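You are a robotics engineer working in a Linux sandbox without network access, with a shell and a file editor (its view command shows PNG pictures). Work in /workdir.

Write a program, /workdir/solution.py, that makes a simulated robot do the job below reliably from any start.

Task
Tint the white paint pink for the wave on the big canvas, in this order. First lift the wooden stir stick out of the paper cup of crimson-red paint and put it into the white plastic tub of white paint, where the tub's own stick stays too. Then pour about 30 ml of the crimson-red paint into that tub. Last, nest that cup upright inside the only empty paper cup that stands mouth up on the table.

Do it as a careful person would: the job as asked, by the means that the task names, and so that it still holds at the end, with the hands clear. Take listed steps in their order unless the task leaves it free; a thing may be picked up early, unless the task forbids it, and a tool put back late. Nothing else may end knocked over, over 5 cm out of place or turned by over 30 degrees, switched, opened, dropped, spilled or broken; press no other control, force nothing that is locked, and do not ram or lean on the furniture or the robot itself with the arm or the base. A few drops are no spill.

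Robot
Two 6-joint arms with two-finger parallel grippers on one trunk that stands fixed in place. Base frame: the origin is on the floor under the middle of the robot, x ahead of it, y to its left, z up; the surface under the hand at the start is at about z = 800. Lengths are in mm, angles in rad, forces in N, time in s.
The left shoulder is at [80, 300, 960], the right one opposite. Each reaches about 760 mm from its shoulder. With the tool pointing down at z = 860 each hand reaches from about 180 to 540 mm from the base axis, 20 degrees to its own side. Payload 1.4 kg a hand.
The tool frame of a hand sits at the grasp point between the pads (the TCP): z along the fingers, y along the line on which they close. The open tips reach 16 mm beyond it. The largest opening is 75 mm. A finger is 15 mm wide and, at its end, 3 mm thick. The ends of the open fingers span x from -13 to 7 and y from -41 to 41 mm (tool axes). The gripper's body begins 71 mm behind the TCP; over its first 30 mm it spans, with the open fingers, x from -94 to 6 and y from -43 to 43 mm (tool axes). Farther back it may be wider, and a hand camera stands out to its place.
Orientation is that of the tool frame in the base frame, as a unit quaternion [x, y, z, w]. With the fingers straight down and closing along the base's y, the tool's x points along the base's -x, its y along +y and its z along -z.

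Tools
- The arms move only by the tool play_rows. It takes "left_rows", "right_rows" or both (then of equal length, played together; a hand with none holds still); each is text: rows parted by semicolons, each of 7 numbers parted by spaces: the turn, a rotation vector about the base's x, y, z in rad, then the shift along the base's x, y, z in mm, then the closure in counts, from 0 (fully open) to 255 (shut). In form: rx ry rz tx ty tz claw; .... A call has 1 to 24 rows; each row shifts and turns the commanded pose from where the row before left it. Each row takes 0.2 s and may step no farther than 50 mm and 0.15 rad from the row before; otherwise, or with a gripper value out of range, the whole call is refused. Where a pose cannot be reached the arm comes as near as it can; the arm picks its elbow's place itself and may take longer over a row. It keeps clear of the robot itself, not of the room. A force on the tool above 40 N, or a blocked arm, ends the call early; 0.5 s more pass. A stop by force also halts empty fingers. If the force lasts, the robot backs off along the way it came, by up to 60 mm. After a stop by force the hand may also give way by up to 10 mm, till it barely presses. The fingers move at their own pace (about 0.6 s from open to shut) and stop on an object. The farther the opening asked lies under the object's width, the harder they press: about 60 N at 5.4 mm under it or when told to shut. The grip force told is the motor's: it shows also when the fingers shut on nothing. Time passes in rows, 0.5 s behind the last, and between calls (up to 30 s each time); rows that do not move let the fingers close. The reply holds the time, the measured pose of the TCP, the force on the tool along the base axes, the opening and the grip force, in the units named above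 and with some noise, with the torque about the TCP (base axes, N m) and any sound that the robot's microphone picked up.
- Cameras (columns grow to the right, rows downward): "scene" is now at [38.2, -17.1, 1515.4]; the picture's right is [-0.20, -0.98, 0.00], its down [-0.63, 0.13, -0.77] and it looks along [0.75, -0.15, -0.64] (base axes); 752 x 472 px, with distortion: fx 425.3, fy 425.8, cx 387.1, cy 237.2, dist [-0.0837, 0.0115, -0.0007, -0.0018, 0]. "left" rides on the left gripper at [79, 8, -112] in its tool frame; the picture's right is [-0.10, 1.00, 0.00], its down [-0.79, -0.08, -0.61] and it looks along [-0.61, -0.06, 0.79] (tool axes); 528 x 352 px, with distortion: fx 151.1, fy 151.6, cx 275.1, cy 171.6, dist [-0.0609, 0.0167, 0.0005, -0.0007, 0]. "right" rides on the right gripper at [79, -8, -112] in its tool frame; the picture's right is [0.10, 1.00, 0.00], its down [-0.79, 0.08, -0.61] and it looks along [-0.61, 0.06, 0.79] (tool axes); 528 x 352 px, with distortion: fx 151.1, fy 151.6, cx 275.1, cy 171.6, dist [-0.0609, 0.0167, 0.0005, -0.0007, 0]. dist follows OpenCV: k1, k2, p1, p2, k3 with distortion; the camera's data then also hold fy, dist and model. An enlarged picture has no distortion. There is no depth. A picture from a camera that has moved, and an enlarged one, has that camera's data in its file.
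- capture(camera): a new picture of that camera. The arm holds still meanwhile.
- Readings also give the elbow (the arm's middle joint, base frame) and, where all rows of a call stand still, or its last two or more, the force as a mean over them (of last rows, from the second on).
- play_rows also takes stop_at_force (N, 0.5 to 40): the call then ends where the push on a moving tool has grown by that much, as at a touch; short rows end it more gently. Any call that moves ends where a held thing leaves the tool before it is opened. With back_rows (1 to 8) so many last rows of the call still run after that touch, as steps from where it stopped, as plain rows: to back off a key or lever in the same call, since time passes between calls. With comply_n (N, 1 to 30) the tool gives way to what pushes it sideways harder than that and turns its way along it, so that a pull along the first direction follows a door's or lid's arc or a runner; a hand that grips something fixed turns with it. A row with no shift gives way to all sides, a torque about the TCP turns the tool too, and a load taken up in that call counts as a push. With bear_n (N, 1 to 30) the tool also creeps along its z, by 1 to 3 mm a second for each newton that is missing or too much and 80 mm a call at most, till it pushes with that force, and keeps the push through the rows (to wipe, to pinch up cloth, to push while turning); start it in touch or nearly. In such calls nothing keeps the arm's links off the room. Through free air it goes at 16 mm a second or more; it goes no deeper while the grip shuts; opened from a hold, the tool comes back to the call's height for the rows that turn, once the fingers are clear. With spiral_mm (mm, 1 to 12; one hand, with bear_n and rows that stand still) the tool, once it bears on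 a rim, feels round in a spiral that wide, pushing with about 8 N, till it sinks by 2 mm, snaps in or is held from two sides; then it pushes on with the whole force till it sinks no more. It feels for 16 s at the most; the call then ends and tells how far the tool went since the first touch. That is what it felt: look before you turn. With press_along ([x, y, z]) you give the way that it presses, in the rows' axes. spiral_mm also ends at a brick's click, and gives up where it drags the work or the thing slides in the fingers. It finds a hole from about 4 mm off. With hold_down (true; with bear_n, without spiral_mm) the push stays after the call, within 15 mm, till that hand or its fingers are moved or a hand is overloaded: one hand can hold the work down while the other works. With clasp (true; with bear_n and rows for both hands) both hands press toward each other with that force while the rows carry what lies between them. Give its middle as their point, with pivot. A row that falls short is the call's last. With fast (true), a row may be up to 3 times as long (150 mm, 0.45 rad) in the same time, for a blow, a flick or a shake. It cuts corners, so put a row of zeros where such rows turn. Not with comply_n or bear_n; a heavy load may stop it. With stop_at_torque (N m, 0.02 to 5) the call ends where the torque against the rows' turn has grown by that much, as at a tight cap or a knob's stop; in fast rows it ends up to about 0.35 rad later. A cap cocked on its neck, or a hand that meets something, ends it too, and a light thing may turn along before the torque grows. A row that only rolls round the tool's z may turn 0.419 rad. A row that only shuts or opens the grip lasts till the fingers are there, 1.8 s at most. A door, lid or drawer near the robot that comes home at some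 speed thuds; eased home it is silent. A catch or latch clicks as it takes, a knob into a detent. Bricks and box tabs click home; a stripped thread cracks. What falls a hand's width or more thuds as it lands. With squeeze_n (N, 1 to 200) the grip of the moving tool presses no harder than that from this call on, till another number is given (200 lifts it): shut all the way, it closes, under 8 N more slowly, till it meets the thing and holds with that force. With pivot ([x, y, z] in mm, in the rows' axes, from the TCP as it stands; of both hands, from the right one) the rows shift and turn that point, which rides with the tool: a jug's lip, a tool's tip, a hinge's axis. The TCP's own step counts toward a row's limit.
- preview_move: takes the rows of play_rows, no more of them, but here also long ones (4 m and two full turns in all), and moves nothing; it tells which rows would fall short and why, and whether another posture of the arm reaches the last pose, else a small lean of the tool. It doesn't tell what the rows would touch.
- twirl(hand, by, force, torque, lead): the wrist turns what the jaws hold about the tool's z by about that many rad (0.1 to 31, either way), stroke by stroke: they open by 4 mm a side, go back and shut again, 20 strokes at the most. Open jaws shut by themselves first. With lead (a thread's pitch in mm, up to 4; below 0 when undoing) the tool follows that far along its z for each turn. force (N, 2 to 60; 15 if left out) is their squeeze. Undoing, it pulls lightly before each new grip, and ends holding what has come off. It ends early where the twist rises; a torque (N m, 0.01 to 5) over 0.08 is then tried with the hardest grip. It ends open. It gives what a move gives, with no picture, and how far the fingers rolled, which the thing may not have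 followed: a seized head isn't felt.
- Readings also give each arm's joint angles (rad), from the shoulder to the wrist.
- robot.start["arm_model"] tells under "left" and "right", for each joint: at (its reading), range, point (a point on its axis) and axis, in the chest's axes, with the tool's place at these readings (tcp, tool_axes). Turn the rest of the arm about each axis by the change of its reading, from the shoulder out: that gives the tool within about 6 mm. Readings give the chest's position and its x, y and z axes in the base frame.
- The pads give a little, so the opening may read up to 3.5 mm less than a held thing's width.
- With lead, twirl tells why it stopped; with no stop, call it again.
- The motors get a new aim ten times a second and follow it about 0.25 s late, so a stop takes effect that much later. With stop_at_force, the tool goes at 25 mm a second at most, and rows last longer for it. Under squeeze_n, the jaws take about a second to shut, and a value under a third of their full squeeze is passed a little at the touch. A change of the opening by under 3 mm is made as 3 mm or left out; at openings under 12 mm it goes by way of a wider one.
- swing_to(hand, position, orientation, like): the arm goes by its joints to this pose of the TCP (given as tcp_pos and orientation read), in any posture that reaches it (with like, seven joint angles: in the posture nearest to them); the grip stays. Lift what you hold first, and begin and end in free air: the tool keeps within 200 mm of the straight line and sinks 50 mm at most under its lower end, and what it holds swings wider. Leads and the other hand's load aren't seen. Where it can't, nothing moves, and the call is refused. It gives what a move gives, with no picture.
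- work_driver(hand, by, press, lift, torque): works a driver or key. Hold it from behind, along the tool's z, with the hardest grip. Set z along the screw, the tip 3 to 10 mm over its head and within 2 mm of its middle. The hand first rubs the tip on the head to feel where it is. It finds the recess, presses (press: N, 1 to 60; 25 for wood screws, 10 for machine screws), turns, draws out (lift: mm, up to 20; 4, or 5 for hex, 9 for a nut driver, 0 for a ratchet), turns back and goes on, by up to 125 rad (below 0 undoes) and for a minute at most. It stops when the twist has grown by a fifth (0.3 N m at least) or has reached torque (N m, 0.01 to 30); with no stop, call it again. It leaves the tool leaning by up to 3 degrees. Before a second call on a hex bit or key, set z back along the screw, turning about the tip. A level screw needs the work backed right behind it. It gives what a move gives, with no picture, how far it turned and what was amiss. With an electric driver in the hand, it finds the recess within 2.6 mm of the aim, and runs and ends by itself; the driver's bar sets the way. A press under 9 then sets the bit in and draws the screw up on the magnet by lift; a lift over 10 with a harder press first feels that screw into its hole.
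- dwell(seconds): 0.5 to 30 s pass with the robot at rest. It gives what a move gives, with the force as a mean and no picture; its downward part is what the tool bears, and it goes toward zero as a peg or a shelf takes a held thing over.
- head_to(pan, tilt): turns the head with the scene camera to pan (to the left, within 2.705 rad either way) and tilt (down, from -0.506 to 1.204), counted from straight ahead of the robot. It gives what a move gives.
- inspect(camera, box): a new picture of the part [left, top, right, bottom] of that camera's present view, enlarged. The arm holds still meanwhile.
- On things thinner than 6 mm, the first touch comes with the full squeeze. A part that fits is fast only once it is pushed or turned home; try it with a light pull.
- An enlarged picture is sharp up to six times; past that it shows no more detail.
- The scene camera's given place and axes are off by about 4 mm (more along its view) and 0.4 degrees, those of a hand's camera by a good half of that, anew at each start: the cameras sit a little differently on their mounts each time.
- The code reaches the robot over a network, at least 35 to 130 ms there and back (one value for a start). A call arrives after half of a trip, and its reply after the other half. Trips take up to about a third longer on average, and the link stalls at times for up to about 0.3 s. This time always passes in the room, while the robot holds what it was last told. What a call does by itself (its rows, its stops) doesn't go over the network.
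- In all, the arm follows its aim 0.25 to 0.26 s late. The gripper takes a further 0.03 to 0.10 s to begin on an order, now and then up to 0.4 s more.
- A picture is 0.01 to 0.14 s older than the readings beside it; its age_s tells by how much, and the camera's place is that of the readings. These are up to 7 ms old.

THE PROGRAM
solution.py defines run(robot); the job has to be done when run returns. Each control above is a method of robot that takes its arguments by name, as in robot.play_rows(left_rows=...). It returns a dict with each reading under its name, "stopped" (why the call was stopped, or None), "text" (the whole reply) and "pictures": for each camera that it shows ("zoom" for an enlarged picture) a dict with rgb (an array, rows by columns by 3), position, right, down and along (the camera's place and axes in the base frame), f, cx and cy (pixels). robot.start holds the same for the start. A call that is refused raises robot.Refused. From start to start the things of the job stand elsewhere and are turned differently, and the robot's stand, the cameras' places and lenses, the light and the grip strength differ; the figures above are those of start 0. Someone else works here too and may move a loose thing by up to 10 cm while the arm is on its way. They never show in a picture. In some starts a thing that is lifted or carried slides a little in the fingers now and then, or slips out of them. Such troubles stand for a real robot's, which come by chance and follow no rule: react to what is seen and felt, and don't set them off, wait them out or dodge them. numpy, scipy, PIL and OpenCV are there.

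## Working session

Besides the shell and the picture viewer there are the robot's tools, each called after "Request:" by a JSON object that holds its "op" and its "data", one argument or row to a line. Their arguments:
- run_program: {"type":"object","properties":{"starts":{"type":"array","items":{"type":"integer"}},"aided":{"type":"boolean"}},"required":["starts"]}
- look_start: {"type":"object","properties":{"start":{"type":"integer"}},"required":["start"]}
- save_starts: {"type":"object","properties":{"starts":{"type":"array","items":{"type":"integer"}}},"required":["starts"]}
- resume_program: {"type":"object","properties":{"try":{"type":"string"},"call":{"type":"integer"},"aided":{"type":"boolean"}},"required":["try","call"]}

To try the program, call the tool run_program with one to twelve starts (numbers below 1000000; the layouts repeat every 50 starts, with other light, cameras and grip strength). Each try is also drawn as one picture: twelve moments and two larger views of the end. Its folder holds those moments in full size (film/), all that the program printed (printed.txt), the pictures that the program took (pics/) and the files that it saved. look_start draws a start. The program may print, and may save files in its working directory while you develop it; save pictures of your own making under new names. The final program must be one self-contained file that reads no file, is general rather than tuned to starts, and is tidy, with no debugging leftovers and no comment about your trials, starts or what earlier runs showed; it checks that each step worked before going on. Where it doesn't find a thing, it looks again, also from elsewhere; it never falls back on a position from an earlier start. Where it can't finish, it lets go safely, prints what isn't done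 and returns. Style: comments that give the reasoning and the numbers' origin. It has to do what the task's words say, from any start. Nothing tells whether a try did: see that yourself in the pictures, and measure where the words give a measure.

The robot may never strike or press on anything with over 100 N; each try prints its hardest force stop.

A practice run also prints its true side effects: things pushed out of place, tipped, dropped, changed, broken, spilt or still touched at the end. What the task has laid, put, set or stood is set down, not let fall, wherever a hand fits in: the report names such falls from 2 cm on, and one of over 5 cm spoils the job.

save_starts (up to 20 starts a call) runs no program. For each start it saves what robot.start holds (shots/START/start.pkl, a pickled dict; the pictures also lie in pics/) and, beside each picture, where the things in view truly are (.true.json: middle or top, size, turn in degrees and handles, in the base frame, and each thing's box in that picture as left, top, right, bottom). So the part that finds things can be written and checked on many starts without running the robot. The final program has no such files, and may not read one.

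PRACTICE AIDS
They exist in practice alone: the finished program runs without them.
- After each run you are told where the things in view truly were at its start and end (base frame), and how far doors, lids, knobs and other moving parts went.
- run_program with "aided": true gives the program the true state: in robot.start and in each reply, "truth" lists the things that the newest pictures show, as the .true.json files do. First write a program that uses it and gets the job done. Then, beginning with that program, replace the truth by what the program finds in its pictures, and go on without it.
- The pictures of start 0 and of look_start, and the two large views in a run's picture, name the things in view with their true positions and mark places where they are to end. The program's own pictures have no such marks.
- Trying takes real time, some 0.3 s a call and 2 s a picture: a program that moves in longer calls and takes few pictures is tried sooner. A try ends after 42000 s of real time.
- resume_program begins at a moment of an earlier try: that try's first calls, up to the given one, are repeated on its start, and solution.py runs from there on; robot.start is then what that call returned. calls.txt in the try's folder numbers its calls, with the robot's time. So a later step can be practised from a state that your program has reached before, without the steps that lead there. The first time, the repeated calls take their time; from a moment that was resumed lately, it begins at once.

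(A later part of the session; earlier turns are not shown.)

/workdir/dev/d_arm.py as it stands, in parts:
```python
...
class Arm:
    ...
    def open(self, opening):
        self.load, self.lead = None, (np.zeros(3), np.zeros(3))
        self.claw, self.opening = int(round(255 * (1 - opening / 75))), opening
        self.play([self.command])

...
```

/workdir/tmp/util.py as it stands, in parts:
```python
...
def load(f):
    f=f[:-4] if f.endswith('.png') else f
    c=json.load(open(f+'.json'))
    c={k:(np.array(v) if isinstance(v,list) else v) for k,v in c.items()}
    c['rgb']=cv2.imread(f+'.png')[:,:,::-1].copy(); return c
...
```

```bash
cd /workdir; cat dev/e_plan.py
```

```text
# ---------------------------------------------------------------- planning

GRIP_HEIGHT = CUP_H - 10.0      # so high that the cup is nearly home when the tips meet the other rim
STICK_GRIP = 15.0               # from the stick's top: the fingers then stay above the tub's rim
STICK_OPENING = 40.0
REGRASP = 6.0                   # what it is worth to spare the cup a second grasp


def cheapest(costs, plans):
    return (costs.min(), plans[costs.argmin()]) if np.isfinite(costs).any() else (np.inf, None)


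def lead_in(goal):
    """Poses on the way to a grasp: well above it for a first look, then along the fingers."""
    fingers = goal[1][:, 2]
    return [shifted(goal, -back * fingers + up * UP) for back, up in ((65, 95), (48, 38), (40, 0), (18, 0), (0, 0))]


def plan_stick_grasp(arm, room, cup):
    """A grasp of the stick's edges near its top. A stick met askew turns flat as the fingers shut."""
    foot, top = stick_ends(cup.base, cup.leans[0], cup.rest)
    along, edge = unit(top - foot), heading(cup.leans[0] + np.pi / 2)
    goals, extra = [], []
    for askew in rad(np.arange(-180, 180, 15)):
        closing = turn(askew * along) @ edge
        for angle in rad(np.arange(20, 101, 5)):
            fingers = turn(-angle * closing) @ -along
            if abs(np.sin(askew)) < 0.75 and fingers @ heading(bearing(top - arm.kinematics.swivel)) > 0.3:
                goals.append((top - STICK_GRIP * along, np.column_stack([np.cross(closing, fingers), closing, fingers])))
                extra.append(6 * np.sin(askew) ** 2 + ((angle - rad(32)) / rad(20)) ** 2)
    things = room.everything(cup) + [cup.wall]
    return cheapest(arm.costs([lead_in(g) for g in goals], things, hand_balls(arm.side, STICK_OPENING)) + extra, goals)


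def plan_stick_set(arm, room, pot):
    """The hand's pose that stands the stick on the pot's bottom, leaning a little toward the hand."""
    goals, extra = [], []
    for azimuth in arm.azimuths(pot.base):
        for slant in rad([12, 20, 26, 32]):
            for ahead, aside in ((a, b) for a in (-4, 6, 16) for b in (-22, -11, 0, 11, 22)):
                foot = pot.base + ahead * heading(azimuth) + aside * heading(azimuth + np.pi / 2) + 5 * UP
                goals.append(arm.load.hand(foot, azimuth, tilting(azimuth + np.pi, slant)))
                extra.append((aside / 40) ** 2 + 2 * abs(rad(20) - slant) + arm.swing(azimuth, pot.base) ** 2)
    ways = [[shifted(g, up * UP) for up in (0, 20, 40, 60, 85, pot.height + 12)] for g in goals]
    balls = np.vstack([arm.load.balls, hand_balls(arm.side, 30)])
    return cheapest(arm.costs(ways, room.standing(), balls) + extra, goals)


def cup_grasp(base, azimuth, pitch, short):
    return base + GRIP_HEIGHT * UP - short * heading(azimuth), tool_axes(azimuth, pitch)


def grasp_styles(arm, room):
    """Pitches and depths of a grasp of the cup, each rated also by how this arm could nest it then.

    The flatter the hand and the nearer the cup to its tips, the farther it reaches; but under
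    19 degrees its camera meets the table, and the tips have to pass the cup's middle.
    """
    styles = []
    for pitch in rad([19, 21, 24, 28, 33]):
        for short in (3, 8):
            load = Load("cup", cup_grasp(0 * UP, 0, pitch, short), 0 * UP, UP)
            onward = min(plan_nest(arm, room, load)[0], REGRASP) if room.find("empty") else 0
            styles.append((pitch, short, onward + ((pitch - rad(26)) / rad(25)) ** 2 + short / 12))
    return styles


def plan_cup_grasp(arm, room, base, styles):
    options = [(cup_grasp(base, azimuth, pitch, short), extra)
               for pitch, short, extra in styles for azimuth in arm.azimuths(base, 3)]
    goals, extra = zip(*options)
    ways = [lead_in(g) + [shifted(g, 20 * UP)] for g in goals]
    return cheapest(arm.costs(ways, room.everything(room.find("red")), hand_balls(arm.side, 75)) + extra, goals)


def nest_pose(load, base, azimuth, slant, height):
    """The hand's pose that has the cup's foot so high in or over the empty cup.

    A slant, foot first, flattens the hand for a longer reach; the part that is inside stays central.
    """
    ahead = max(CUP_H - height, 0) / 2 * np.tan(slant)
    return load.hand(base + height * UP + ahead * heading(azimuth), azimuth, tilting(azimuth + np.pi, slant))


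def nest_way(arm, load, base, azimuth):
    """Two poses over the empty cup, one just inside it and one in its seat; and the last slant.

    Each has the least slant with which it is in reach and, if that allows, the hand dips by so
    many degrees that its camera shows the empty cup and, in the end, stays off the table.
    """
    way, slants = [], rad(np.arange(-14, 21))
    for stage, back, dip in ((CUP_H + 32, 25, 16), (CUP_H + 12, 0, 14), (CUP_H - 16, 0, 10), (None, 0, 7)):
        poses = []
        for slant in slants:
            place, axes = nest_pose(load, -CUP_H * UP, azimuth, slant, CUP_H)
            on_rim = CUP_H + 3.5 - (place + axes @ [6, 0, 16])[2]
            wedged = (CUP_H * np.tan(abs(slant)) + 1.3) / (2 * CUP_FLARE + np.tan(abs(slant)))
            height = stage or max(on_rim, wedged, NESTED - 2)
            poses.append(nest_pose(load, base - back * heading(azimuth), azimuth, slant, height))
        too_flat = (rad(dip) + np.arcsin([axes[2, 2] for _, axes in poses])).clip(0)
        best = np.argmin(np.abs(slants) + 2 * too_flat + 0.06 * (4 - arm.slack(poses)).clip(0))
        way.append(poses[best])
    return way, slants[best]


def plan_nest(arm, room, load):
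    empty = room.find("empty")
    azimuths = arm.azimuths(empty.base)[6:-6:2]
    ways, slants = zip(*(nest_way(arm, load, empty.base, azimuth) for azimuth in azimuths))
    costs = arm.costs(ways, room.everything(empty), hand_balls(arm.side, 75))
    return cheapest(costs + (np.array(slants) / rad(5)) ** 2, azimuths)


def plan_set_down(arm, arms, room, near):
    """A bare spot for the held cup, chosen so that one of the arms can take it on from there."""
    steps = np.arange(-160, 161, 20.0)
    spots = near * [1, 1, 0] + np.stack(np.meshgrid(steps, steps, [TABLE]), -1).reshape(-1, 3)
    gaps = np.min([room.from_clutter(spots) + 12] + [d(spots + 60 * UP) for d in room.standing()], 0)
    styles, options = [grasp_styles(other, room) for other in arms], []
    # If the cup has swung so that the camera would meet the table, it is set on its foot's far edge.
    slant = np.clip(rad(19) + np.arcsin(arm.load.standing[2, 2]), 0, rad(20))
    for spot in spots[gaps > 52]:
        goals = [arm.load.hand(spot + CUP_R0 * np.sin(slant) * UP, azimuth, tilting(azimuth, slant))
                 for azimuth in arm.azimuths(spot)]
        ways = [lead_in(g) + [shifted(g, up * UP) for up in (30, 60)] for g in goals]
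        cost, goal = cheapest(arm.costs(ways, room.everything(), hand_balls(arm.side, 75)), goals)
        if cost < 4:
            onward = min(plan_cup_grasp(other, room, spot, own)[0] for other, own in zip(arms, styles))
            options.append((cost + min(onward, 3 * REGRASP) + np.linalg.norm((spot - near)[:2]) / 300, goal))
    return min(options, key=lambda option: option[0], default=(np.inf, None))


def pour_pose(load, tub, azimuth, toward, margin, tilt):
    """The hand's pose for a tilt, with the cup's lowest point `margin` mm over the tub's rim.

    The lip is a little past the tub's middle, as the last slow drops creep back along the wall.
    """
    turning = tilting(toward, tilt)
    lip, heel = (turning @ (cup_radius(h) * heading(toward) + h * UP) for h in (CUP_H, 0.0))
    place = tub.base + 18 * heading(toward) + (TUB_H + margin + max(lip[2] - heel[2], 0)) * UP
    return load.hand(place - lip, azimuth, turning)


def plan_pour(arm, room, last_tilt):
    """The hand rolls sideways. It dips only a little with that, or the cup would swing in the fingers."""
    tub = room.find("tub")
    plans, extra = [], []
    for azimuth in arm.azimuths(tub.base, 10):
        for aside in rad([-88, -80, -72, 72, 80, 88]):
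            for margin in (18, 26, 36, 48):
                plans.append((azimuth, azimuth + aside, margin))
                extra.append(((abs(aside) - rad(80)) / rad(20)) ** 2 + margin / 30 + arm.swing(azimuth, tub.base) ** 2)
    ways = [[pour_pose(arm.load, tub, *plan, tilt) for tilt in np.linspace(0.4, 1, 5) * last_tilt] for plan in plans]
    balls = np.vstack([arm.load.balls, hand_balls(arm.side, arm.width)])
    return cheapest(arm.costs(ways, room.standing(), balls) + extra, plans)


# ---------------------------------------------------------------- paint

def cup_holds(tilt, lip=CUP_H):
    """The ml in a cup tilted so, under the level that meets its lower side at the height `lip`."""
    heights = np.linspace(CUP_FLOOR, lip, 200)
    r = cup_radius(heights) - 0.4
    dry = np.clip((cup_radius(lip) - 0.4 - (lip - heights) / np.tan(max(tilt, 1e-6))) / r, -1, 1)
    return np.mean(r * r * (np.arccos(dry) - dry * np.sqrt(1 - dry * dry))) * (lip - CUP_FLOOR) / 1000


def tilt_leaving(ml):
    """The tilt at which that much paint just stays in the cup."""
    tilts = rad(np.arange(88, 0, -1.0))
    return np.interp(ml, [cup_holds(tilt) for tilt in tilts], tilts)


def tub_gain(before, after):
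    return np.pi * (tub_radius((before + after) / 2) - 1) ** 2 * (after - before) / 1000
```

```bash
cd /workdir; cat dev/f_job.py
```

```text
# ---------------------------------------------------------------- the job

WANTED_ML = 30.0
POUR_HEAD = rad(6.4)    # the thick paint stands this much over the lip when it has all but stopped running


class Job:
    """The three steps. Each can be begun anew after a Trouble, whatever the hands hold by then."""

    def __init__(self, robot):
        self.robot = robot
        self.arms = [Arm(robot, "left"), Arm(robot, "right")]
        self.room, self.head, self.fresh = None, None, False
        self.tub_wood = self.white = self.paint = self.origin = self.tilt = None
        self.poured, self.head_needed = 0.0, POUR_HEAD

    @property
    def holder(self):
        return next((arm for arm in self.arms if arm.load), None)

    def park(self, arm):
        """Out to the arm's own side, where it hides nothing from the head camera."""
        way = 1 if arm.side == "left" else -1
        place, azimuth = np.array([320.0, 430 * way, TABLE + 240]), rad(10 * way)
        if np.linalg.norm(arm.read[0] - place) > 60:
            axes = arm.load.hand(place, azimuth)[1] if arm.load else tool_axes(azimuth, rad(45))
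            arm.travel((place, axes), tries=1)

    def survey(self, *kinds):
        """Finds those things, with the head turned other ways if one of them does not show."""
        if self.holder and self.holder.load.kind == "cup":
            kinds = [kind for kind in kinds if kind != "red"]
        for head in (self.head or (0.0, 0.8), (0.3, 0.7), (-0.3, 0.95), (0.0, 0.6)):
            if self.fresh and all(self.room.find(kind) for kind in kinds):
                return
            for arm in self.arms:
                self.park(arm)
            if head != self.head:
                self.robot.head_to(pan=head[0], tilt=head[1])
                self.head = head
            self.room, self.fresh = Room(self.robot, self.room and self.room.canvas), True
        for kind in kinds:
            if not self.room.find(kind):
                raise Trouble("the %s pot was not found" % kind)

    def sight(self, arm, pot, within=15, needed=True):
        """Sets the arm's readings right by its own camera's view of a pot, so many mm off at most."""
        middle, radius = pot.ball()
        arm.rest()
        view = arm.look(middle, 0.85 * radius + within, self.room.standing(pot))
        base, axis, seen = pot.fit(view, pot.base, search=within, lean=within / 600)
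        if seen > 0.55 and axis @ UP > 0.98:
            arm.correct(base, axis, pot.base)
        elif needed:
            raise Trouble("the %s pot is not where it was" % pot.kind)

    def arrive(self, arm, pose, pot):
        """Goes to a first view of a pot. If someone has moved it, its neighbours are not where planned."""
        arm.travel(arm.viewpoint(arm.overhead(pose), pot, self.room.standing(pot)), tries=1)
        _, base, seen = self.room.zoom(pot)
        if seen > 0.7 and np.linalg.norm(base - pot.seen) > 8:
            raise Trouble("the %s pot was moved" % pot.kind)
        self.sight(arm, pot, 45)

    def choose(self, plan):
        """The arm that does best by plan(arm), and its plan."""
        (cost, choice), arm = min(((plan(arm), arm) for arm in self.arms), key=lambda option: option[0][0])
        if cost == np.inf:
            raise Trouble("no arm has a clear way")
        return arm, choice

    def check_load(self, arm):
        """Measures anew how the thing sits in the fingers; it may have slid, or be gone."""
        foot, axis = arm.load.place(arm.pose)
        closing, kind = arm.pose[1][:, 1], arm.load.kind
        if kind == "cup":
            foot, axis, seen = fit_held_cup(arm.look(foot + 40 * axis, 62), foot, axis, closing, arm.width)
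        else:
            view, top = arm.look(foot + 70 * axis, 100), foot + STICK_L * axis
            swings = [turn(rad(angle) * closing) @ axis for angle in (0, -10, 10, -20, 20, -30, 30)]
            foot, top, seen = max((fit_stick(view, top - STICK_L * up, top, closing, STICK_L, 8.0, 0.1)
                                   for up in swings), key=lambda fit: fit[2])
            axis = unit(top - foot)
        if seen < 0.4:
            raise Trouble("the %s does not show in the fingers" % kind)
        arm.load = Load(kind, arm.pose, foot, axis)

    def let_go(self, arm, opening):
        """Opens the fingers and draws them back from whatever stands between them."""
        self.fresh = False
        arm.open(opening)
        if arm.pose[0][2] < OVERHEAD:
            arm.go(shifted(arm.pose, -45 * arm.pose[1][:, 2] + 15 * UP), pace=12)

    def back_off(self):
        """After a Trouble: empty hands draw back, and a cup that is still held comes upright."""
        self.fresh = False
        for arm in self.arms:
            if arm.load:
                arm.shut()
            if not arm.load or arm.width < arm.load.narrowest:
                self.let_go(arm, arm.opening)
            elif arm.load.kind == "cup":
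                foot, axis = arm.load.place(arm.pose)
                if axis @ UP < np.cos(rad(25)):
                    arm.go(arm.raised(turned(arm.pose, turn_onto(axis, UP), foot), 0), pace=15)

    def attempt(self, step, tries=5):
        """Runs a step till it works; tells whether it did."""
        for again in range(tries):
            try:
                if again:
                    self.back_off()
                step()
                return True
            except (Trouble, self.robot.Refused) as trouble:
                print("Setback:", trouble)
        return False

    def prepare(self):
        for arm in self.arms:
            self.park(arm)
            arm.calibrate()

    def put_down(self):
        """Frees the hands when the job can't be finished."""
        self.back_off()
        self.survey()
        arm = self.holder
        if arm and arm.load.kind == "cup":
            self.set_cup_down(arm)
        elif arm:
            self.survey("red")
            self.stand_stick(arm, self.room.find("red"))
        for arm in self.arms:
            self.park(arm)

    # ------------------------------------------------------------ the stick

    def take_stick(self):
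        cup = self.room.find("red")
        arm, goal = self.choose(lambda arm: plan_stick_grasp(arm, self.room, cup))
        arm.open(STICK_OPENING)
        self.arrive(arm, lead_in(goal)[0], cup)
        goal = plan_stick_grasp(arm, self.room, cup)[1] or goal
        foot, top = stick_ends(cup.base, cup.leans[0], cup.rest)
        for stages in (slice(0, 2), slice(2, 4), slice(4, 5)):
            arm.reach(*lead_in(goal)[stages], within=3, pace=20)
            self.sight(arm, cup)
            foot, top, seen = fit_stick(arm.look(top - 25 * unit(top - foot), 48), foot, top,
                                        heading(cup.leans[0] + np.pi / 2), 55, 3.0, 0.03)
            if seen < 0.5:
                raise Trouble("the stick does not show")
            goal = top - STICK_GRIP * unit(top - foot), goal[1]
        arm.reach(goal, within=2.5, pace=10)
        arm.grasp("stick", foot, unit(top - foot))
        # Half way between straight up and along itself, the foot comes out through the cup's middle.
        arm.go(shifted(arm.pose, 100 * unit(UP + unit(top - foot))), pace=12)

    def stand_stick(self, arm, pot):
        self.check_load(arm)
        goal = plan_stick_set(arm, self.room, pot)[1]
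        if not goal:
            raise Trouble("no clear way into the %s pot" % pot.kind)
        self.arrive(arm, goal, pot)
        self.check_load(arm)
        goal = plan_stick_set(arm, self.room, pot)[1] or goal
        arm.travel(shifted(goal, (pot.height + 12) * UP), within=3)
        arm.reach(shifted(goal, (pot.height - 35) * UP), within=3, pace=12)
        self.sight(arm, pot)
        arm.reach(goal, tries=1, pace=10)
        self.let_go(arm, 30)

    def move_stick(self):
        self.survey("red", "tub")
        self.tub_wood = self.tub_wood or self.room.find("tub").wood
        if not self.holder and self.room.find("red").leans:
            self.take_stick()
        if self.holder:
            self.stand_stick(self.holder, self.room.find("tub"))
        self.survey("red", "tub")
        if self.room.find("red").leans or self.room.find("tub").wood < 1.25 * self.tub_wood:
            raise Trouble("the stick is not in the tub")

    # ------------------------------------------------------------ the cup

    def take_cup(self):
        cup = self.room.find("red")
        arm, goal = self.choose(lambda arm: plan_cup_grasp(arm, self.room, cup.base, grasp_styles(arm, self.room)))
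        arm.open(75)
        self.arrive(arm, lead_in(goal)[0], cup)
        goal = plan_cup_grasp(arm, self.room, cup.base, grasp_styles(arm, self.room))[1]
        if not goal:
            raise Trouble("the cup is out of this arm's reach")
        arm.go(lead_in(goal)[0])
        for pose in lead_in(goal)[1:]:
            arm.reach(pose, within=2.5, pace=12)
            self.sight(arm, cup)
        arm.grasp("cup", cup.base, UP)
        self.room.pots.remove(cup)
        self.origin = cup.base
        arm.go(shifted(goal, 20 * UP), *lead_in(goal)[1::-1], pace=10)

    def set_cup_down(self, arm):
        goal = plan_set_down(arm, self.arms, self.room, self.origin)[1]
        if not goal:
            raise Trouble("no bare spot for the cup")
        arm.travel(shifted(goal, 25 * UP), within=2.5)
        # The joints are soft: told to go 4 mm too deep, the hand only rests the cup on the table.
        arm.go(shifted(goal, -4 * UP), pace=5)
        self.let_go(arm, 75)

    def fetch_cup(self):
        """Ends with the cup in a hand that can nest it; it is set down and taken anew if need be."""
        for most in (REGRASP + 1, REGRASP + 1, 100):
            if not self.holder:
                self.survey("red", "tub", "empty")
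                self.take_cup()
            self.check_load(self.holder)
            if plan_nest(self.holder, self.room, self.holder.load)[0] <= most:
                return self.holder
            self.set_cup_down(self.holder)
        raise Trouble("the empty cup is out of reach")

    def tip(self, arm, last):
        """Tilts the cup over the tub as far as `last` and back."""
        tub = self.room.find("tub")
        plan = plan_pour(arm, self.room, last)[1]
        if not plan:
            raise Trouble("no clear way to pour")

        def poses(begin, end):
            return [pour_pose(arm.load, tub, *plan, tilt) for tilt in np.linspace(begin, end, 9)[1:]]

        arm.travel(arm.overhead(pour_pose(arm.load, tub, *plan, 0.0)), tries=1)
        self.check_load(arm)
        plan = plan_pour(arm, self.room, last)[1] or plan
        dry = tilt_leaving(self.paint - self.poured) - rad(5)
        # Only the rolled hand's camera shows the tub below it; till then the cup stays higher.
        arm.reach(*(shifted(pose, 18 * UP) for pose in poses(0, dry)), tries=1, pace=20)
        self.sight(arm, tub, 35)
        arm.reach(poses(0, dry)[-1], within=3, pace=10)
        self.sight(arm, tub)
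        self.check_load(arm)
        if arm.slack(poses(dry, last)).min() < -3:
            raise Trouble("the cup has slid too far to pour so")
        self.tilt = last
        arm.go(*poses(dry, last), pace=14)
        arm.rest(5)
        self.tilt = np.arccos(arm.load.place(arm.pose)[1] @ UP)
        arm.go(*poses(last, dry), pace=25)
        arm.rest(1.5)
        arm.go(*poses(dry, 0), pace=20)

    def pour(self):
        """Tilts till the right amount stays behind, then measures the tub's gain and tops it up."""
        self.survey("red", "tub", "empty")
        if self.paint is None:
            self.paint, self.white = cup_holds(0, self.room.find("red").level), self.room.find("tub").level
        for _ in range(4):
            if self.tilt:
                self.poured = max(tub_gain(self.white, self.room.find("tub").level), 0)
                # A second pour runs on where the first left off, and so needs half a degree less.
                head = self.tilt - tilt_leaving(self.paint - self.poured) - rad(0.5)
                self.head_needed = np.clip(head, 0, 3 * POUR_HEAD)
            if self.poured > WANTED_ML - 4.5:
                return
            arm = self.fetch_cup()
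            self.tip(arm, tilt_leaving(self.paint - WANTED_ML) + self.head_needed)
            # Over the empty cup, where it goes next, the hand no longer hides the tub.
            azimuth = plan_nest(arm, self.room, arm.load)[1]
            arm.travel(arm.overhead(nest_way(arm, arm.load, self.room.find("empty").base, azimuth)[0][0]), tries=1)
            view, base, seen = self.room.zoom(self.room.find("tub"))
            if seen < 0.65:
                raise Trouble("the tub does not show")
            self.room.find("tub").level = tub_level(view, base)
        raise Trouble("too little paint came out")

    def lower_into(self, arm, empty):
        def way():
            return nest_way(arm, arm.load, empty.base, azimuth)[0]

        azimuth = plan_nest(arm, self.room, arm.load)[1]
        self.arrive(arm, way()[0], empty)
        self.check_load(arm)
        cost, azimuth = plan_nest(arm, self.room, arm.load)
        if cost == np.inf:
            raise Trouble("the empty cup is out of this hold's reach")
        for stage in range(3):
            arm.reach(way()[stage], within=2.5, pace=10)
            self.sight(arm, empty, 15 if stage else 25, needed=stage > 0)
        arm.reach(way()[-1], within=2.5, tries=2, pace=6)
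        arm.rest()
        self.let_go(arm, 75)

    def nest(self):
        self.survey()
        if not self.room.find("nested red"):
            self.survey("red", "empty")
            arm = self.fetch_cup()
            self.lower_into(arm, self.room.find("empty"))
            self.survey("nested red")


def run(robot):
    job = Job(robot)
    steps = [(job.move_stick, "the stick is not in the tub"), (job.pour, "the paint is not poured"),
             (job.nest, "the cup is not nested")]
    job.attempt(job.prepare)
    while steps and job.attempt(steps[0][0]):
        steps.pop(0)
    if steps:
        job.attempt(job.put_down, 3)
        print("Not done:", "; ".join(what for _, what in steps))
    else:
        print("Done: about %.0f ml poured." % job.poured)
```

```bash
cd /workdir; for d in runs/0[2-3]*; do if [ -f $d/log.txt ]; then echo "$d: $(grep -E 'tip:|poured ' $d/log.txt | sed 's/^ *[0-9]* //' | tr '\n' '|')"; fi; done
```

```text
runs/027_start0: 
runs/027_start10: tip: paint 92.3 poured 0.0 aim 61.9 reached 62.1 true 62|poured 26.8 err 7.0|
runs/027_start15: 
runs/027_start2: 
runs/028_start0: tip: paint 87.4 poured 0.0 aim 63.3 reached 63.1 true 64|poured 27.6 err 6.4|
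runs/028_start10: tip: paint 92.3 poured 0.0 aim 61.9 reached 61.9 true 62|tip: paint 92.3 poured 21.5 aim 64.3 reached 64.3 true 65|poured 30.0 err 8.4|
runs/028_start15: tip: paint 80.7 poured 0.0 aim 65.3 reached 65.5 true 67|poured 27.7 err 6.9|
runs/028_start2: 
runs/028_start5: tip: paint 98.6 poured 0.0 aim 60.2 reached 59.9 true 59|tip: paint 98.6 poured 16.8 aim 63.5 reached 63.3 true 63|poured 34.6 err 7.9|
runs/028_start7: tip: paint 92.3 poured 0.0 aim 61.9 reached 61.8 true 64|poured 30.7 err 5.7|
runs/032_start0: tip: paint 87.4 poured 0.0 aim 63.7 reached 63.8 true 64|poured 33.1 err 5.1|
runs/032_start11: tip: paint 99.2 poured 0.0 aim 60.4 reached 60.7 true 60|poured 29.9 err 6.2|
runs/032_start12: tip: paint 89.7 poured 0.0 aim 63.1 reached 63.2 true 63|poured 26.9 err 6.9|
runs/032_start13: tip: paint 98.3 poured 0.0 aim 60.7 reached 60.8 true 61|poured 28.4 err 6.5|
runs/032_start16: tip: paint 103.3 poured 0.0 aim 59.3 reached 59.2 true 59|tip: paint 103.3 poured 25.3 aim 59.9 reached 59.7 true 61|poured 41.6 err 3.1|
runs/032_start2: 
runs/032_start20: tip: paint 107.2 poured 0.0 aim 58.3 reached 58.2 true 58|tip: paint 107.2 poured 23.0 aim 59.6 reached 59.5 true 60|poured 40.8 err 4.2|
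runs/032_start33: tip: paint 89.4 poured 0.0 aim 63.2 reached 63.1 true 63|poured 27.6 err 6.5|
runs/032_start38: tip: paint 83.8 poured 0.0 aim 64.8 reached 64.8 true 66|
runs/032_start9: tip: paint 102.4 poured 0.0 aim 59.6 reached 59.5 true 60|poured 29.9 err 5.9|
runs/033_start16: tip: paint 103.3 poured 0.0 aim 59.3 reached 59.5 true None|poured 26.1 err 7.2|
runs/033_start9: tip: paint 100.1 poured 0.0 aim 60.2 reached 60.4 true None|poured 30.7 err 5.9|
```

```bash
cd /workdir; ls runs/032_start16; cat runs/032_start16/log.txt | sed -n 1,200p | cut -c1-220
```

```text
calls.txt
film
film.png
log.txt
pics
printed.txt
solution.py
  2 reach l [ 320.  430. 1040.] az10 p45 miss [ 0.3  0.4 -1.1] tw [-0.1  0.4  0.3] lead [0. 0. 0.] slack 155
  3 mount [-0.5 -0.1  3.8]
  5 reach r [ 320. -430. 1040.] az-10 p45 miss [-1.   0.1 -1.2] tw [ 0.4  0.2 -0. ] lead [ 0.8 -0.1  1. ] slack 154
  6 mount [-3.9 -0.3  5.8]
 14 survey [('other', [737.0, -17.0], [186.0], 39.8, 0), ('red', [650.0, -74.0], [150.0], 46.6, 0), ('other', [864.0, -38.0], [166.0], 41.0, 0), ('empty', [650.0, 110.0], [], 23.6, 0), ('empty', [969.0, -66.0], [152.0], 
 16 reach l [ 507.4    8.5 1038.7] az-30 p25 miss [-0.2  0.1 -0.6] tw [0.1 0.4 0. ] lead [0. 0. 0.] slack 131
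 19    weak fit_round 0.35
 19   sight [-14.5   3.2 -14.3] ax [3.8 0.7] off [-1.9 -6.2  6.3] twist [ 0.7 -3.8  0. ] tcp-base [-144.4   76.   244.6]
 20 reach l [564.1 -24.3 974.5] az-30 p25 miss [ 0.3  0.7 -0.7] tw [0.1 0.2 0.1] lead [0. 0. 0.] slack 98
 22   sight [ 1.8  0.2 -1.1] ax [-0.5  0.3] off [-2.2 -7.3  8.4] twist [ 1.  -3.3 -0. ] tcp-base [-85.7  49.1 175.7]
 24 reach l [589.8 -38.2 922. ] az-30 p25 miss [-1.2  0.6 -1.7] tw [0.  0.3 0.2] lead [0. 0. 0.] slack 91
 26   sight [-0.7 -0.9  0.9] ax [-0.6  0.2] off [-0.3 -7.   8.3] twist [ 1.3 -2.7 -0. ] tcp-base [-59.1  36.3 120. ]
 28 reach l [602.5 -45.2 914.2] az-30 p25 miss [ 0.3  0.3 -0.7] tw [-0.1  0.2  0.2] lead [0. 0. 0.] slack 81
 30   sight [-0.1 -0.3  0.4] ax [-0.4  0.1] off [ 0.5 -6.8  8.2] twist [ 1.3 -2.3 -0. ] tcp-base [-45.9  29.  113.5]
 32 reach l [602.1 -44.8 913.6] az-30 p25 miss [-0.7 -1.6 -1.7] tw [-0.   0.2 -0.2] lead [0. 0. 0.] slack 83
 34 shut l 14.6 [600.8 -46.9 911.3] az-30 p25
 35    TRUTH magenta stir stick [599.0, -45.0, 958.0] 149.0 55 [896.0, 1021.0]
 36    weak fit_stick 0.66
 36    weak fit_stick 0.51
 36    weak fit_stick 0.67
 36    weak fit_stick 0.55
 36    weak fit_stick 0.47
 36    weak fit_stick 0.54
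 36   load stick [ 64.2  -0.2 113.6] [  0.4 -63.3] w 14.6
 37    TRUTH magenta stir stick [599.0, -46.0, 1002.0] 149.0 55 [940.0, 1065.0]
 38    TRUTH magenta stir stick [379.0, -84.0, 1012.0] 128.0 73 [940.0, 1084.0]
 38 reach l [ 371.6  -64.8 1068.8] az-52 p43 miss [ 0.5 -0.8 -0.9] tw [ 0.2 -0.  -0. ] lead [0. 0. 0.] slack 84
 41   sight [-0.8 10.1 -1.6] ax [ 1.3 -1.7] off [-4.8 -9.1  5.8] twist [-0.4 -3.6  0. ] tcp-base [-97.4  67.3 265.4]
 42    weak fit_stick 0.79
 42    weak fit_stick 0.69
 42    weak fit_stick 0.78
 42    weak fit_stick 0.66
 42    weak fit_stick 0.77
 42    weak fit_stick 0.64
 42    weak fit_stick 0.57
 42   load stick [ 62.8  -0.8 123.5] [  0.1 -56.1] w 14.6
 43    TRUTH magenta stir stick [380.0, -85.0, 1019.0] 128.0 72 [948.0, 1091.0]
 44    TRUTH magenta stir stick [427.0, -125.0, 1020.0] 126.0 75 [947.0, 1093.0]
 45    TRUTH magenta stir stick [427.0, -125.0, 998.0] 126.0 76 [925.0, 1070.0]
 46    TRUTH magenta stir stick [427.0, -124.0, 1003.0] 126.0 76 [930.0, 1076.0]
 46 reach l [ 417.1 -109.7 1056.1] az-52 p44 miss [0.2 0.8 1.9] tw [0.2 0.1 0. ] lead [-0.4 -0.1  2.6] slack 27
 47    TRUTH magenta stir stick [427.0, -124.0, 955.0] 126.0 75 [882.0, 1028.0]
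 47 reach l [ 417.1 -109.7 1009.1] az-52 p44 miss [ 0.1 -0.   1.1] tw [0. 0. 0.] lead [-0.4 -0.1  2.6] slack 55
 49   sight [ 0.  -0.1  0.7] ax [-0.2  0.1] off [-4.  -9.5  5.3] twist [-0.2 -3.4  0. ] tcp-base [-46.1  25.1 209.7]
 50    TRUTH magenta stir stick [427.0, -123.0, 884.0] 126.0 75 [812.0, 957.0]
 50 reach l [ 417.1 -109.7  936.1] az-52 p44 miss [-0.1  0.4  2. ] tw [-0.1 -0.1  0.2] lead [-0.4 -0.4  1. ] slack 92
 50 release stick [ 444.6 -145.4  807.1] tilt 12.2
 51    TRUTH magenta stir stick [439.0, -127.0, 864.0] 103.0 55 [803.0, 926.0]
 53 reach l [ 320.  430. 1040.] az10 p45 miss [-1.4 -0.3 -1.8] tw [-0.2  0.3  0.1] lead [1.1 0.3 1.5] slack 148
 60 survey [('other', [737.0, -17.0], [184.0], 44.4, 0), ('red', [650.0, -74.0], [], 46.1, 0), ('other', [864.0, -38.0], [166.0], 41.0, 0), ('empty', [650.0, 110.0], [], 20.6, 0), ('empty', [969.0, -66.0], [152.0], 47.1,
 60 survey [('other', [737.0, -17.0], [184.0], 44.4, 0), ('red', [650.0, -74.0], [], 46.1, 0), ('other', [864.0, -38.0], [166.0], 41.0, 0), ('empty', [650.0, 110.0], [], 20.6, 0), ('empty', [969.0, -66.0], [152.0], 47.1,
 60 survey [('other', [737.0, -17.0], [184.0], 44.4, 0), ('red', [650.0, -74.0], [], 46.1, 0), ('other', [864.0, -38.0], [166.0], 41.0, 0), ('empty', [650.0, 110.0], [], 20.6, 0), ('empty', [969.0, -66.0], [152.0], 47.1,
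 62 reach l [549.4 -53.6 989.4] az-11 p24 miss [ 0.5 -0.3 -1.1] tw [-0.   0.2  0. ] lead [0. 0. 0.] slack 75
 65   sight [ 0.4 -6.7  0.5] ax [-1.   1.1] off [-1.3 -6.4  6.9] twist [ 0.9 -2.4 -0. ] tcp-base [-97.1  23.  189.7]
 67 reach l [603.8 -64.5 925.5] az-11 p24 miss [-0.3  0.1 -1.1] tw [ 0.2 -0.   0.3] lead [0. 0. 0.] slack 55
 69   sight [1.  0.2 0. ] ax [-0.   0.1] off [-2.2 -6.8  6.9] twist [ 1.  -2.4 -0. ] tcp-base [-47.1   9.  124.2]
 71 reach l [611.  -66.  884.3] az-11 p24 miss [ 0.4  0.  -0.5] tw [-0.  -0.1 -0. ] lead [ 0.  -0.2  2. ] slack 57
 73   sight [-0.8 -0.6  0.7] ax [ 0. -0.] off [-1.4 -6.2  6.2] twist [ 1.  -2.4 -0. ] tcp-base [-37.7   8.4  82.7]
 74 reach l [630.7 -69.9 875.3] az-11 p24 miss [-0.  -0.5 -0.2] tw [ 0.1 -0.1  0.2] lead [ 0.  -0.2  2. ] slack 40
 76   sight [ 0.5 -0.8 -0.9] ax [0.2 0. ] off [-2.2 -5.5  7. ] twist [ 1.  -2.6 -0. ] tcp-base [-19.6   4.   76.1]
 77 reach l [646.8 -73.2 868. ] az-11 p24 miss [ 0.3 -0.6  0.9] tw [-0.  -0.3  0.2] lead [ 0.  -0.2  2. ] slack 25
 79   sight [-0.2 -0.7  0.2] ax [ 0.1 -0.4] off [-2.  -4.3  6.9] twist [ 0.6 -2.7 -0. ] tcp-base [-2.4  1.2 69.1]
 82 shut l 59.2 [648.1 -72.3 868.9] az-11 p24
 83    TRUTH magenta paint cup [583.0, -59.0, 944.0] 90.0 2 [903.0, 985.0]
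 84   load cup [63.2  0.4 28.6] [ -0.1 -23.5] w 59.2
 85    TRUTH magenta paint cup [581.0, -58.0, 972.0] 90.0 3 [930.0, 1013.0]
 86    TRUTH magenta paint cup [443.0, -141.0, 967.0] 55.0 0 [928.0, 1006.0]
 86 reach l [ 448.8 -144.1 1011.3] az-47 p24 miss [ -1.9   3.  -13.5] tw [1.7 1.6 0.3] lead [ 1.6 -2.6 12.9] slack 104
 87   load cup [62.   0.3 29.4] [  0.2 -24.4] w 59.2
 88    TRUTH magenta paint cup [432.0, -156.0, 993.0] 59.0 38 [935.0, 1051.0]
 88 reach l [ 450.4 -143.  1013.7] az-66 p25 miss [ 2.3 -0.6  5.3] tw [-0.5 -0.7  0.1] lead [-0.3 -2.1  8.7] slack 85
 90   sight [ 0.1  0.8 -0.1] ax [ 0.5 -0.1] off [-3.9 -4.6  6.9] twist [ 0.5 -3.1 -0. ] tcp-base [-13.3  -8.7 218.9]
 91    TRUTH magenta paint cup [430.0, -154.0, 967.0] 60.0 39 [908.0, 1026.0]
 92 reach l [ 450.4 -143.   995.7] az-66 p25 miss [-0.8  0.6 -2.5] tw [ 0.4  0.3 -0.2] lead [ 0.7 -2.6 11. ] slack 91
 94    weak fit_round 0.76
 94   sight [-2.1  2.   2. ] ax [ 0.9 -1.3] off [-4.7 -2.1  4.9] twist [-0.8 -4.   0. ] tcp-base [-15.1  -4.7 191.3]
 95   load cup [62.5  0.6 28.8] [ -0.6 -24.2] w 59.2
 96    TRUTH magenta paint cup [432.0, -156.0, 964.0] 72.0 59 [905.0, 1024.0]
 98    TRUTH magenta paint cup [435.0, -156.0, 969.0] 61.0 39 [910.0, 1029.0]
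100    TRUTH magenta paint cup [447.0, -148.0, 965.0] 54.0 1 [925.0, 1005.0]
100 tip: paint 103.3 poured 0.0 aim 59.3 reached 59.2 true 59
101    TRUTH magenta paint cup [446.0, -149.0, 980.0] 54.0 1 [940.0, 1019.0]
102    TRUTH magenta paint cup [622.0, 109.0, 986.0] 94.0 1 [946.0, 1026.0]
102 reach l [ 624.8  113.5 1010.8] az-8 p24 miss [-1.3 -2.   0.7] tw [-0.6  0.3 -0.3] lead [ 1.7 -1.1 10.5] slack 77
104   load cup [62.4  0.2 29.7] [ -0.2 -24.5] w 59.2
105    TRUTH magenta paint cup [448.0, -145.0, 983.0] 55.0 1 [942.0, 1023.0]
105 reach l [ 449.  -143.7 1011.1] az-47 p24 miss [-0.   1.2 -0.2] tw [ 0.6 -0.3 -0.1] lead [ 1.7 -1.1 10.5] slack 88
106   load cup [62.7  0.5 29.1] [  0.1 -23.9] w 59.2
107    TRUTH magenta paint cup [433.0, -156.0, 988.0] 63.0 45 [928.0, 1048.0]
107 reach l [ 452.5 -141.5 1010.6] az-69 p23 miss [ 0.7  1.1 -0.7] tw [ 0.4 -0.5  0.2] lead [ 1.2 -2.  11.1] slack 79
109    weak fit_round 0.73
109   sight [-4.3  0.8  1.7] ax [ 2.5 -0.7] off [-9.5 -0.2  2.8] twist [-1.6 -6.5  0. ] tcp-base [-15.7  -3.2 207.6]
110    TRUTH magenta paint cup [437.0, -158.0, 975.0] 66.0 47 [915.0, 1036.0]
110 reach l [ 452.5 -141.5  992.6] az-69 p23 miss [ 0.3 -0.3  2.4] tw [ 0.3 -0.2  0.2] lead [ 1.2 -2.  11.1] slack 72
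112    weak fit_round 0.71
112   sight [-0.1  0.2  0.1] ax [-0.1  0.2] off [-8.9 -1.   2.6] twist [-1.4 -6.4  0. ] tcp-base [-10.2  -6.9 195.1]
113   load cup [62.5  0.2 29.1] [ -0.2 -24.4] w 59.2
114    TRUTH magenta paint cup [437.0, -157.0, 971.0] 75.0 61 [912.0, 1031.0]
115    TRUTH magenta stir stick [444.0, -130.0, 863.0] 109.0 52 [804.0, 923.0]
116    TRUTH magenta paint cup [440.0, -158.0, 977.0] 66.0 48 [916.0, 1037.0]
118    TRUTH magenta paint cup [451.0, -148.0, 968.0] 55.0 3 [927.0, 1009.0]
118    TRUTH white stir stick [460.0, -126.0, 861.0] 110.0 49 [804.0, 919.0]
118 tip: paint 103.3 poured 25.3 aim 59.9 reached 59.7 true 61
119    TRUTH magenta paint cup [451.0, -148.0, 983.0] 55.0 3 [942.0, 1024.0]
120    TRUTH magenta paint cup [627.0, 109.0, 990.0] 93.0 3 [948.0, 1032.0]
120 reach l [ 624.8  113.4 1010.9] az-8 p24 miss [-0.2 -1.9  2.6] tw [-0.7  0.2 -0.2] lead [ 1.3 -0.4  9. ] slack 61
121 poured 41.6 err 3.1
121 survey [('other', [737.0, -17.0], [184.0], 44.4, 0), ('other', [864.0, -38.0], [166.0], 41.0, 0), ('empty', [650.0, 110.0], [], 20.6, 0), ('empty', [969.0, -66.0], [152.0], 47.1, 0), ('tub', [464.0, -135.0], [116.0, 
121 survey [('other', [737.0, -17.0], [184.0], 44.4, 0), ('other', [864.0, -38.0], [166.0], 41.0, 0), ('empty', [650.0, 110.0], [], 20.6, 0), ('empty', [969.0, -66.0], [152.0], 47.1, 0), ('tub', [464.0, -135.0], [116.0, 
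122   load cup [61.6  1.6 29.9] [ -0.6 -24.2] w 59.2
123    TRUTH magenta paint cup [527.0, 126.0, 988.0] 94.0 3 [946.0, 1030.0]
123 reach l [ 524.3  126.3 1010.4] az-8 p24 miss [-0.1 -0.   0.9] tw [-0.1 -0.  -0.3] lead [ 1.3 -0.4  9. ] slack 147
126   sight [ 5.4 -7.3  2.6] ax [-3.9  2.8] off [ 0.4 -4.2  9.4] twist [ 1.4 -2.4 -0.1] tcp-base [-117.1   13.2  218.4]
127   load cup [62.2  0.5 29.8] [ -0.3 -24.9] w 59.2
128    TRUTH magenta paint cup [618.0, 114.0, 950.0] 94.0 1 [910.0, 990.0]
128 reach l [624.7 113.3 979. ] az-8 p25 miss [-1.   1.   0.6] tw [ 0.1  0.1 -0. ] lead [ 1.3 -0.4  9. ] slack 103
130   sight [ 1.1 -1.5  0.4] ax [-0.2  0.4] off [-0.2 -4.1  9.1] twist [ 1.8 -2.3 -0.1] tcp-base [-27.1   4.6 179.4]
131    TRUTH magenta paint cup [644.0, 110.0, 930.0] 94.0 1 [890.0, 970.0]
131 reach l [649.5 109.8 959. ] az-8 p25 miss [-0.5  0.7  0.3] tw [0.2 0.3 0.1] lead [ 1.3 -0.4  9. ] slack 87
133   sight [-0.4 -0.5  1.5] ax [-0.2 -0. ] off [ 0.8 -3.6  7.7] twist [ 1.8 -2.  -0.1] tcp-base [ -0.1   1.4 158.2]
134    TRUTH magenta paint cup [642.0, 111.0, 904.0] 94.0 1 [864.0, 944.0]
134 reach l [649.5 109.8 931. ] az-8 p25 miss [-1.4  1.7  0.5] tw [0.1 0.  0.1] lead [ 1.3 -0.4  9. ] slack 98
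136   sight [ 0.7 -0.4 -1. ] ax [-0.3 -0. ] off [ 0.9 -3.1  8.7] twist [ 1.8 -1.7 -0.1] tcp-base [ -2.3   2.2 132.3]
137    TRUTH magenta paint cup [643.0, 111.0, 869.0] 94.0 1 [829.0, 910.0]
137 reach l [649.5 109.8 896. ] az-8 p25 miss [-1.2  0.8  1.8] tw [-0.   0.1 -0. ] lead [ 1.3 -0.4  9. ] slack 107
138 release cup [649.7 110.7 828.5] tilt 0.2
138   true [643.0, 111.0, 869.0] 1 [829.0, 909.0]
142 reach l [ 320.  430. 1040.] az10 p45 miss [-0.2  0.2  0.4] tw [ 0.2 -0.3  0.3] lead [0. 0. 0.] slack 154
148 survey [('other', [737.0, -17.0], [184.0], 22.0, 0), ('other', [864.0, -38.0], [166.0], 41.0, 0), ('nested red', [650.0, 111.0], [], None, 0), ('empty', [969.0, -66.0], [152.0], 47.0, 0), ('tub', [464.0, -135.0], [11
```

```bash
cd /workdir; cat tmp/t7.py; echo ------; cat tmp/t8.py; ls runs/032_start16/pics | head -100 | tr '\n' ' '; python3 -c "
import json;d=json.load(open('shots/0/pics/000_scene.true.json'));print(str(d)[:1800])"
```

```text
from lib import *
exec(open('dev/e_plan.py').read().split('# ---------------------------------------------------------------- paint')[1])
ims=[]
def strip(v,b,name):
    hs=np.arange(60,14,-0.15); an=np.pi+np.linspace(-.9,.9,200)
    uv=project(v,ring(b,UP,cup_radius(hs[:,None])-.5,hs[:,None],an,v['position'])).astype('float32')
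    im=cv2.remap(bgr(v,0.55),uv[...,0],uv[...,1],cv2.INTER_CUBIC)
    for h in range(15,60,5): y=int((60-h)/.15); cv2.line(im,(0,y),(12,y),(255,255,0)); cv2.putText(im,str(h),(13,y+4),0,.35,(255,255,0))
    cv2.putText(im,name,(40,12),0,.4,(0,0,0)); return im
for r in sys.argv[1:]:
    fs=sorted(glob.glob(f'runs/{r}/pics/*.png')); sc=[i for i,f in enumerate(fs) if 'scene' in f]
    for k,(a,nested) in enumerate(((sc[2],0),(sc[-1],1))):
        for f in fs[a+1:a+9]:
            v=load(f)
            if v['rgb'].shape[1]==528 or 'scene' in f: break
            c=on_level(v,np.array([376,236.]),800+0.7*78)-0.7*78*UP
            b,_,seen=fit_cup(v,c,lean=1e-4)
            if seen<.6: continue
            i=inner_cup(v,b) if nested else b if content(v,b)=='red' else None
            if i is not None: ims.append(strip(v,i,r[4:]+' %.1f'%cup_level(v,i))); break
mont(ims,'tmp/m.png',6,1)
print([(h,round(cup_holds(0,h))) for h in range(22,52,2)])
------
from lib import *
ims=[]
for r in sys.argv[1:]:
    calls=[l.split() for l in open(f'runs/{r}/calls.txt')]; pc=[int(c[0]) for c in calls if c[-1] in('inspect','capture')]
    fs=[f for f in sorted(glob.glob(f'runs/{r}/pics/*.png')) if '/000_' not in f]; T=json.load(open(glob.glob('shots/%d/pics/*scene.true.json'%(int(r.split('start')[1])%50))[0]))['things']
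    tub=np.array([*[x for x in T if x['name']=='white paint tub'][0]['centre'][:2],800.]); got=[]
    for c,f in zip(pc,fs):
        if 'scene' in f: continue
        v=load(f)
        if v['rgb'].shape[1]==528 or np.linalg.norm(project(v,tub+75*UP)-[376,236])>70: continue
        b,_,seen=fit_tub(v,tub,lean=1e-4)
        if seen>.6: got.append((c,v,b,seen))
    print(r,[(c,round(tub_level(v,b),1),round(s,2),round(b[2]-800,1)) for c,v,b,s in got])
    for c,v,b,s in got[-4:]:
        hs=np.arange(82,50,-0.2); an=np.pi+np.linspace(-1.1,1.1,300)
        uv=project(v,ring(b,UP,tub_radius(hs[:,None])-.5,hs[:,None],an,v['position'])).astype('float32')
        im=cv2.remap(bgr(v,1),uv[...,0],uv[...,1],cv2.INTER_CUBIC)
        for h in range(55,82,5): y=int((82-h)/.2); cv2.line(im,(0,y),(12,y),(255,0,0)); cv2.putText(im,str(h),(13,y+4),0,.35,(255,0,0))
        cv2.putText(im,'%s c%d %.1f'%(r[4:],c,tub_level(v,b)),(60,12),0,.4,(0,0,0)); ims.append(im)
mont(ims,'tmp/m.png',4,1)
000_left.json 000_left.png 000_right.json 000_right.png 000_scene.json 000_scene.png 003_zoom.json 003_zoom.png 007_zoom.json 007_zoom.png 009_scene.json 009_scene.png 010_zoom.json 010_zoom.png 011_zoom.json 011_zoom.png 012_zoom.json 012_zoom.png 013_zoom.json 013_zoom.png 014_zoom.json 014_zoom.png 015_zoom.json 015_zoom.png 019_zoom.json 019_zoom.png 021_zoom.json 021_zoom.png 025_zoom.json 025_zoom.png 026_zoom.json 026_zoom.png 029_zoom.json 029_zoom.png 030_zoom.json 030_zoom.png 034_zoom.json 034_zoom.png 035_zoom.json 035_zoom.png 041_zoom.json 041_zoom.png 045_zoom.json 045_zoom.png 048_zoom.json 048_zoom.png 049_zoom.json 049_zoom.png 057_zoom.json 057_zoom.png 064_scene.json 064_scene.png 065_zoom.json 065_zoom.png 066_zoom.json 066_zoom.png 067_zoom.json 067_zoom.png 068_zoom.json 068_zoom.png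 069_zoom.json 069_zoom.png 070_zoom.json 070_zoom.png 074_zoom.json 074_zoom.png 077_zoom.json 077_zoom.png 082_zoom.json 082_zoom.png 087_zoom.json 087_zoom.png 090_zoom.json 090_zoom.png 094_zoom.json 094_zoom.png 100_zoom.json 100_zoom.png 103_zoom.json 103_zoom.png 107_zoom.json 107_zoom.png 112_zoom.json 112_zoom.png 113_zoom.json 113_zoom.png 123_zoom.json 123_zoom.png 124_zoom.json 124_zoom.png 127_zoom.json 127_zoom.png 130_zoom.json 130_zoom.png 134_zoom.json 134_zoom.png 135_zoom.json 135_zoom.png 145_zoom.json 145_zoom.png {'time_s': 0.0, 'things': [{'name': 'magenta stir stick', 'centre': [675.0, -112.0, 867.0], 'size': [150.0, 15.0, 2.0], 'yaw': 148.0, 'tilt': 55, 'foot_top_z': [805.0, 928.0], 'box': [362, 268, 377, 277]}, {'name': 'white paint tub', 'centre': [510.0, -185.0, 854.0], 'size': [110.0, 107.0, 108.0], 'yaw': 90.0, 'tilt': 0, 'foot_top_z': [800.0, 908.0], 'box': [396, 293, 460, 369]}, {'name': 'magenta paint cup', 'centre': [693.0, -123.0, 839.0], 'size': [70.0, 69.0, 78.0], 'yaw': 90.0, 'tilt': 0, 'foot_top_z': [800.0, 878.0], 'box': [360, 253, 394, 298]}, {'name': 'empty paper cup', 'centre': [768.0, 27.0, 839.0], 'size': [70.0, 69.0, 78.0], 'yaw': 87.0, 'tilt': 0, 'foot_top_z': [800.0, 878.0], 'box': [289, 241, 322, 284]}, {'name': 'white stir stick', 'centre': [507.0, -176.0, 861.0], 'size': [150.0, 15.0, 2.0], 'yaw': 109.0, 'tilt': 49, 'foot_top_z': [804.0, 919.0], 'box': [400, 323, 425, 337]}, {'name': 'upturned paper cup', 'centre': [654.0, -228.0, 839.0], 'size': [70.0, 69.0, 78.0], 'yaw': -50.0, 'tilt': 180, 'foot_top_z': [800.0, 878.0], 'box': [410, 277, 443, 303]}, {'name': 'airbrush trigger', 'centre': [512.0, -35.0, 811.0], 'handles': [[512.0, -39.0, 811.0]], 'moves': 'slides', 'axis': [0.01, 1.0, -0.08], 'now': -0.0, 'shut_open': [0.0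, 3.0]}, {'name': 'airbrush', 'centre': [522.0, -8.0, 808.0], 'size': [182.0, 93.0, 28.0], 'yaw': 179.0, 'tilt': 5, 'foot_top_z': [787.0, 830.0], 'box': [311, 322, 363, 400]}, {'name': 'blue stir stick', 'centre': [758.0, -68.0, 867.0], 'size': [150.0, 15.0, 2.0], 'yaw': -173.0, 'tilt': 55, 'foot_top_z': [805.0, 928.0], 'box': [345, 243, 355, 253]}]}
```

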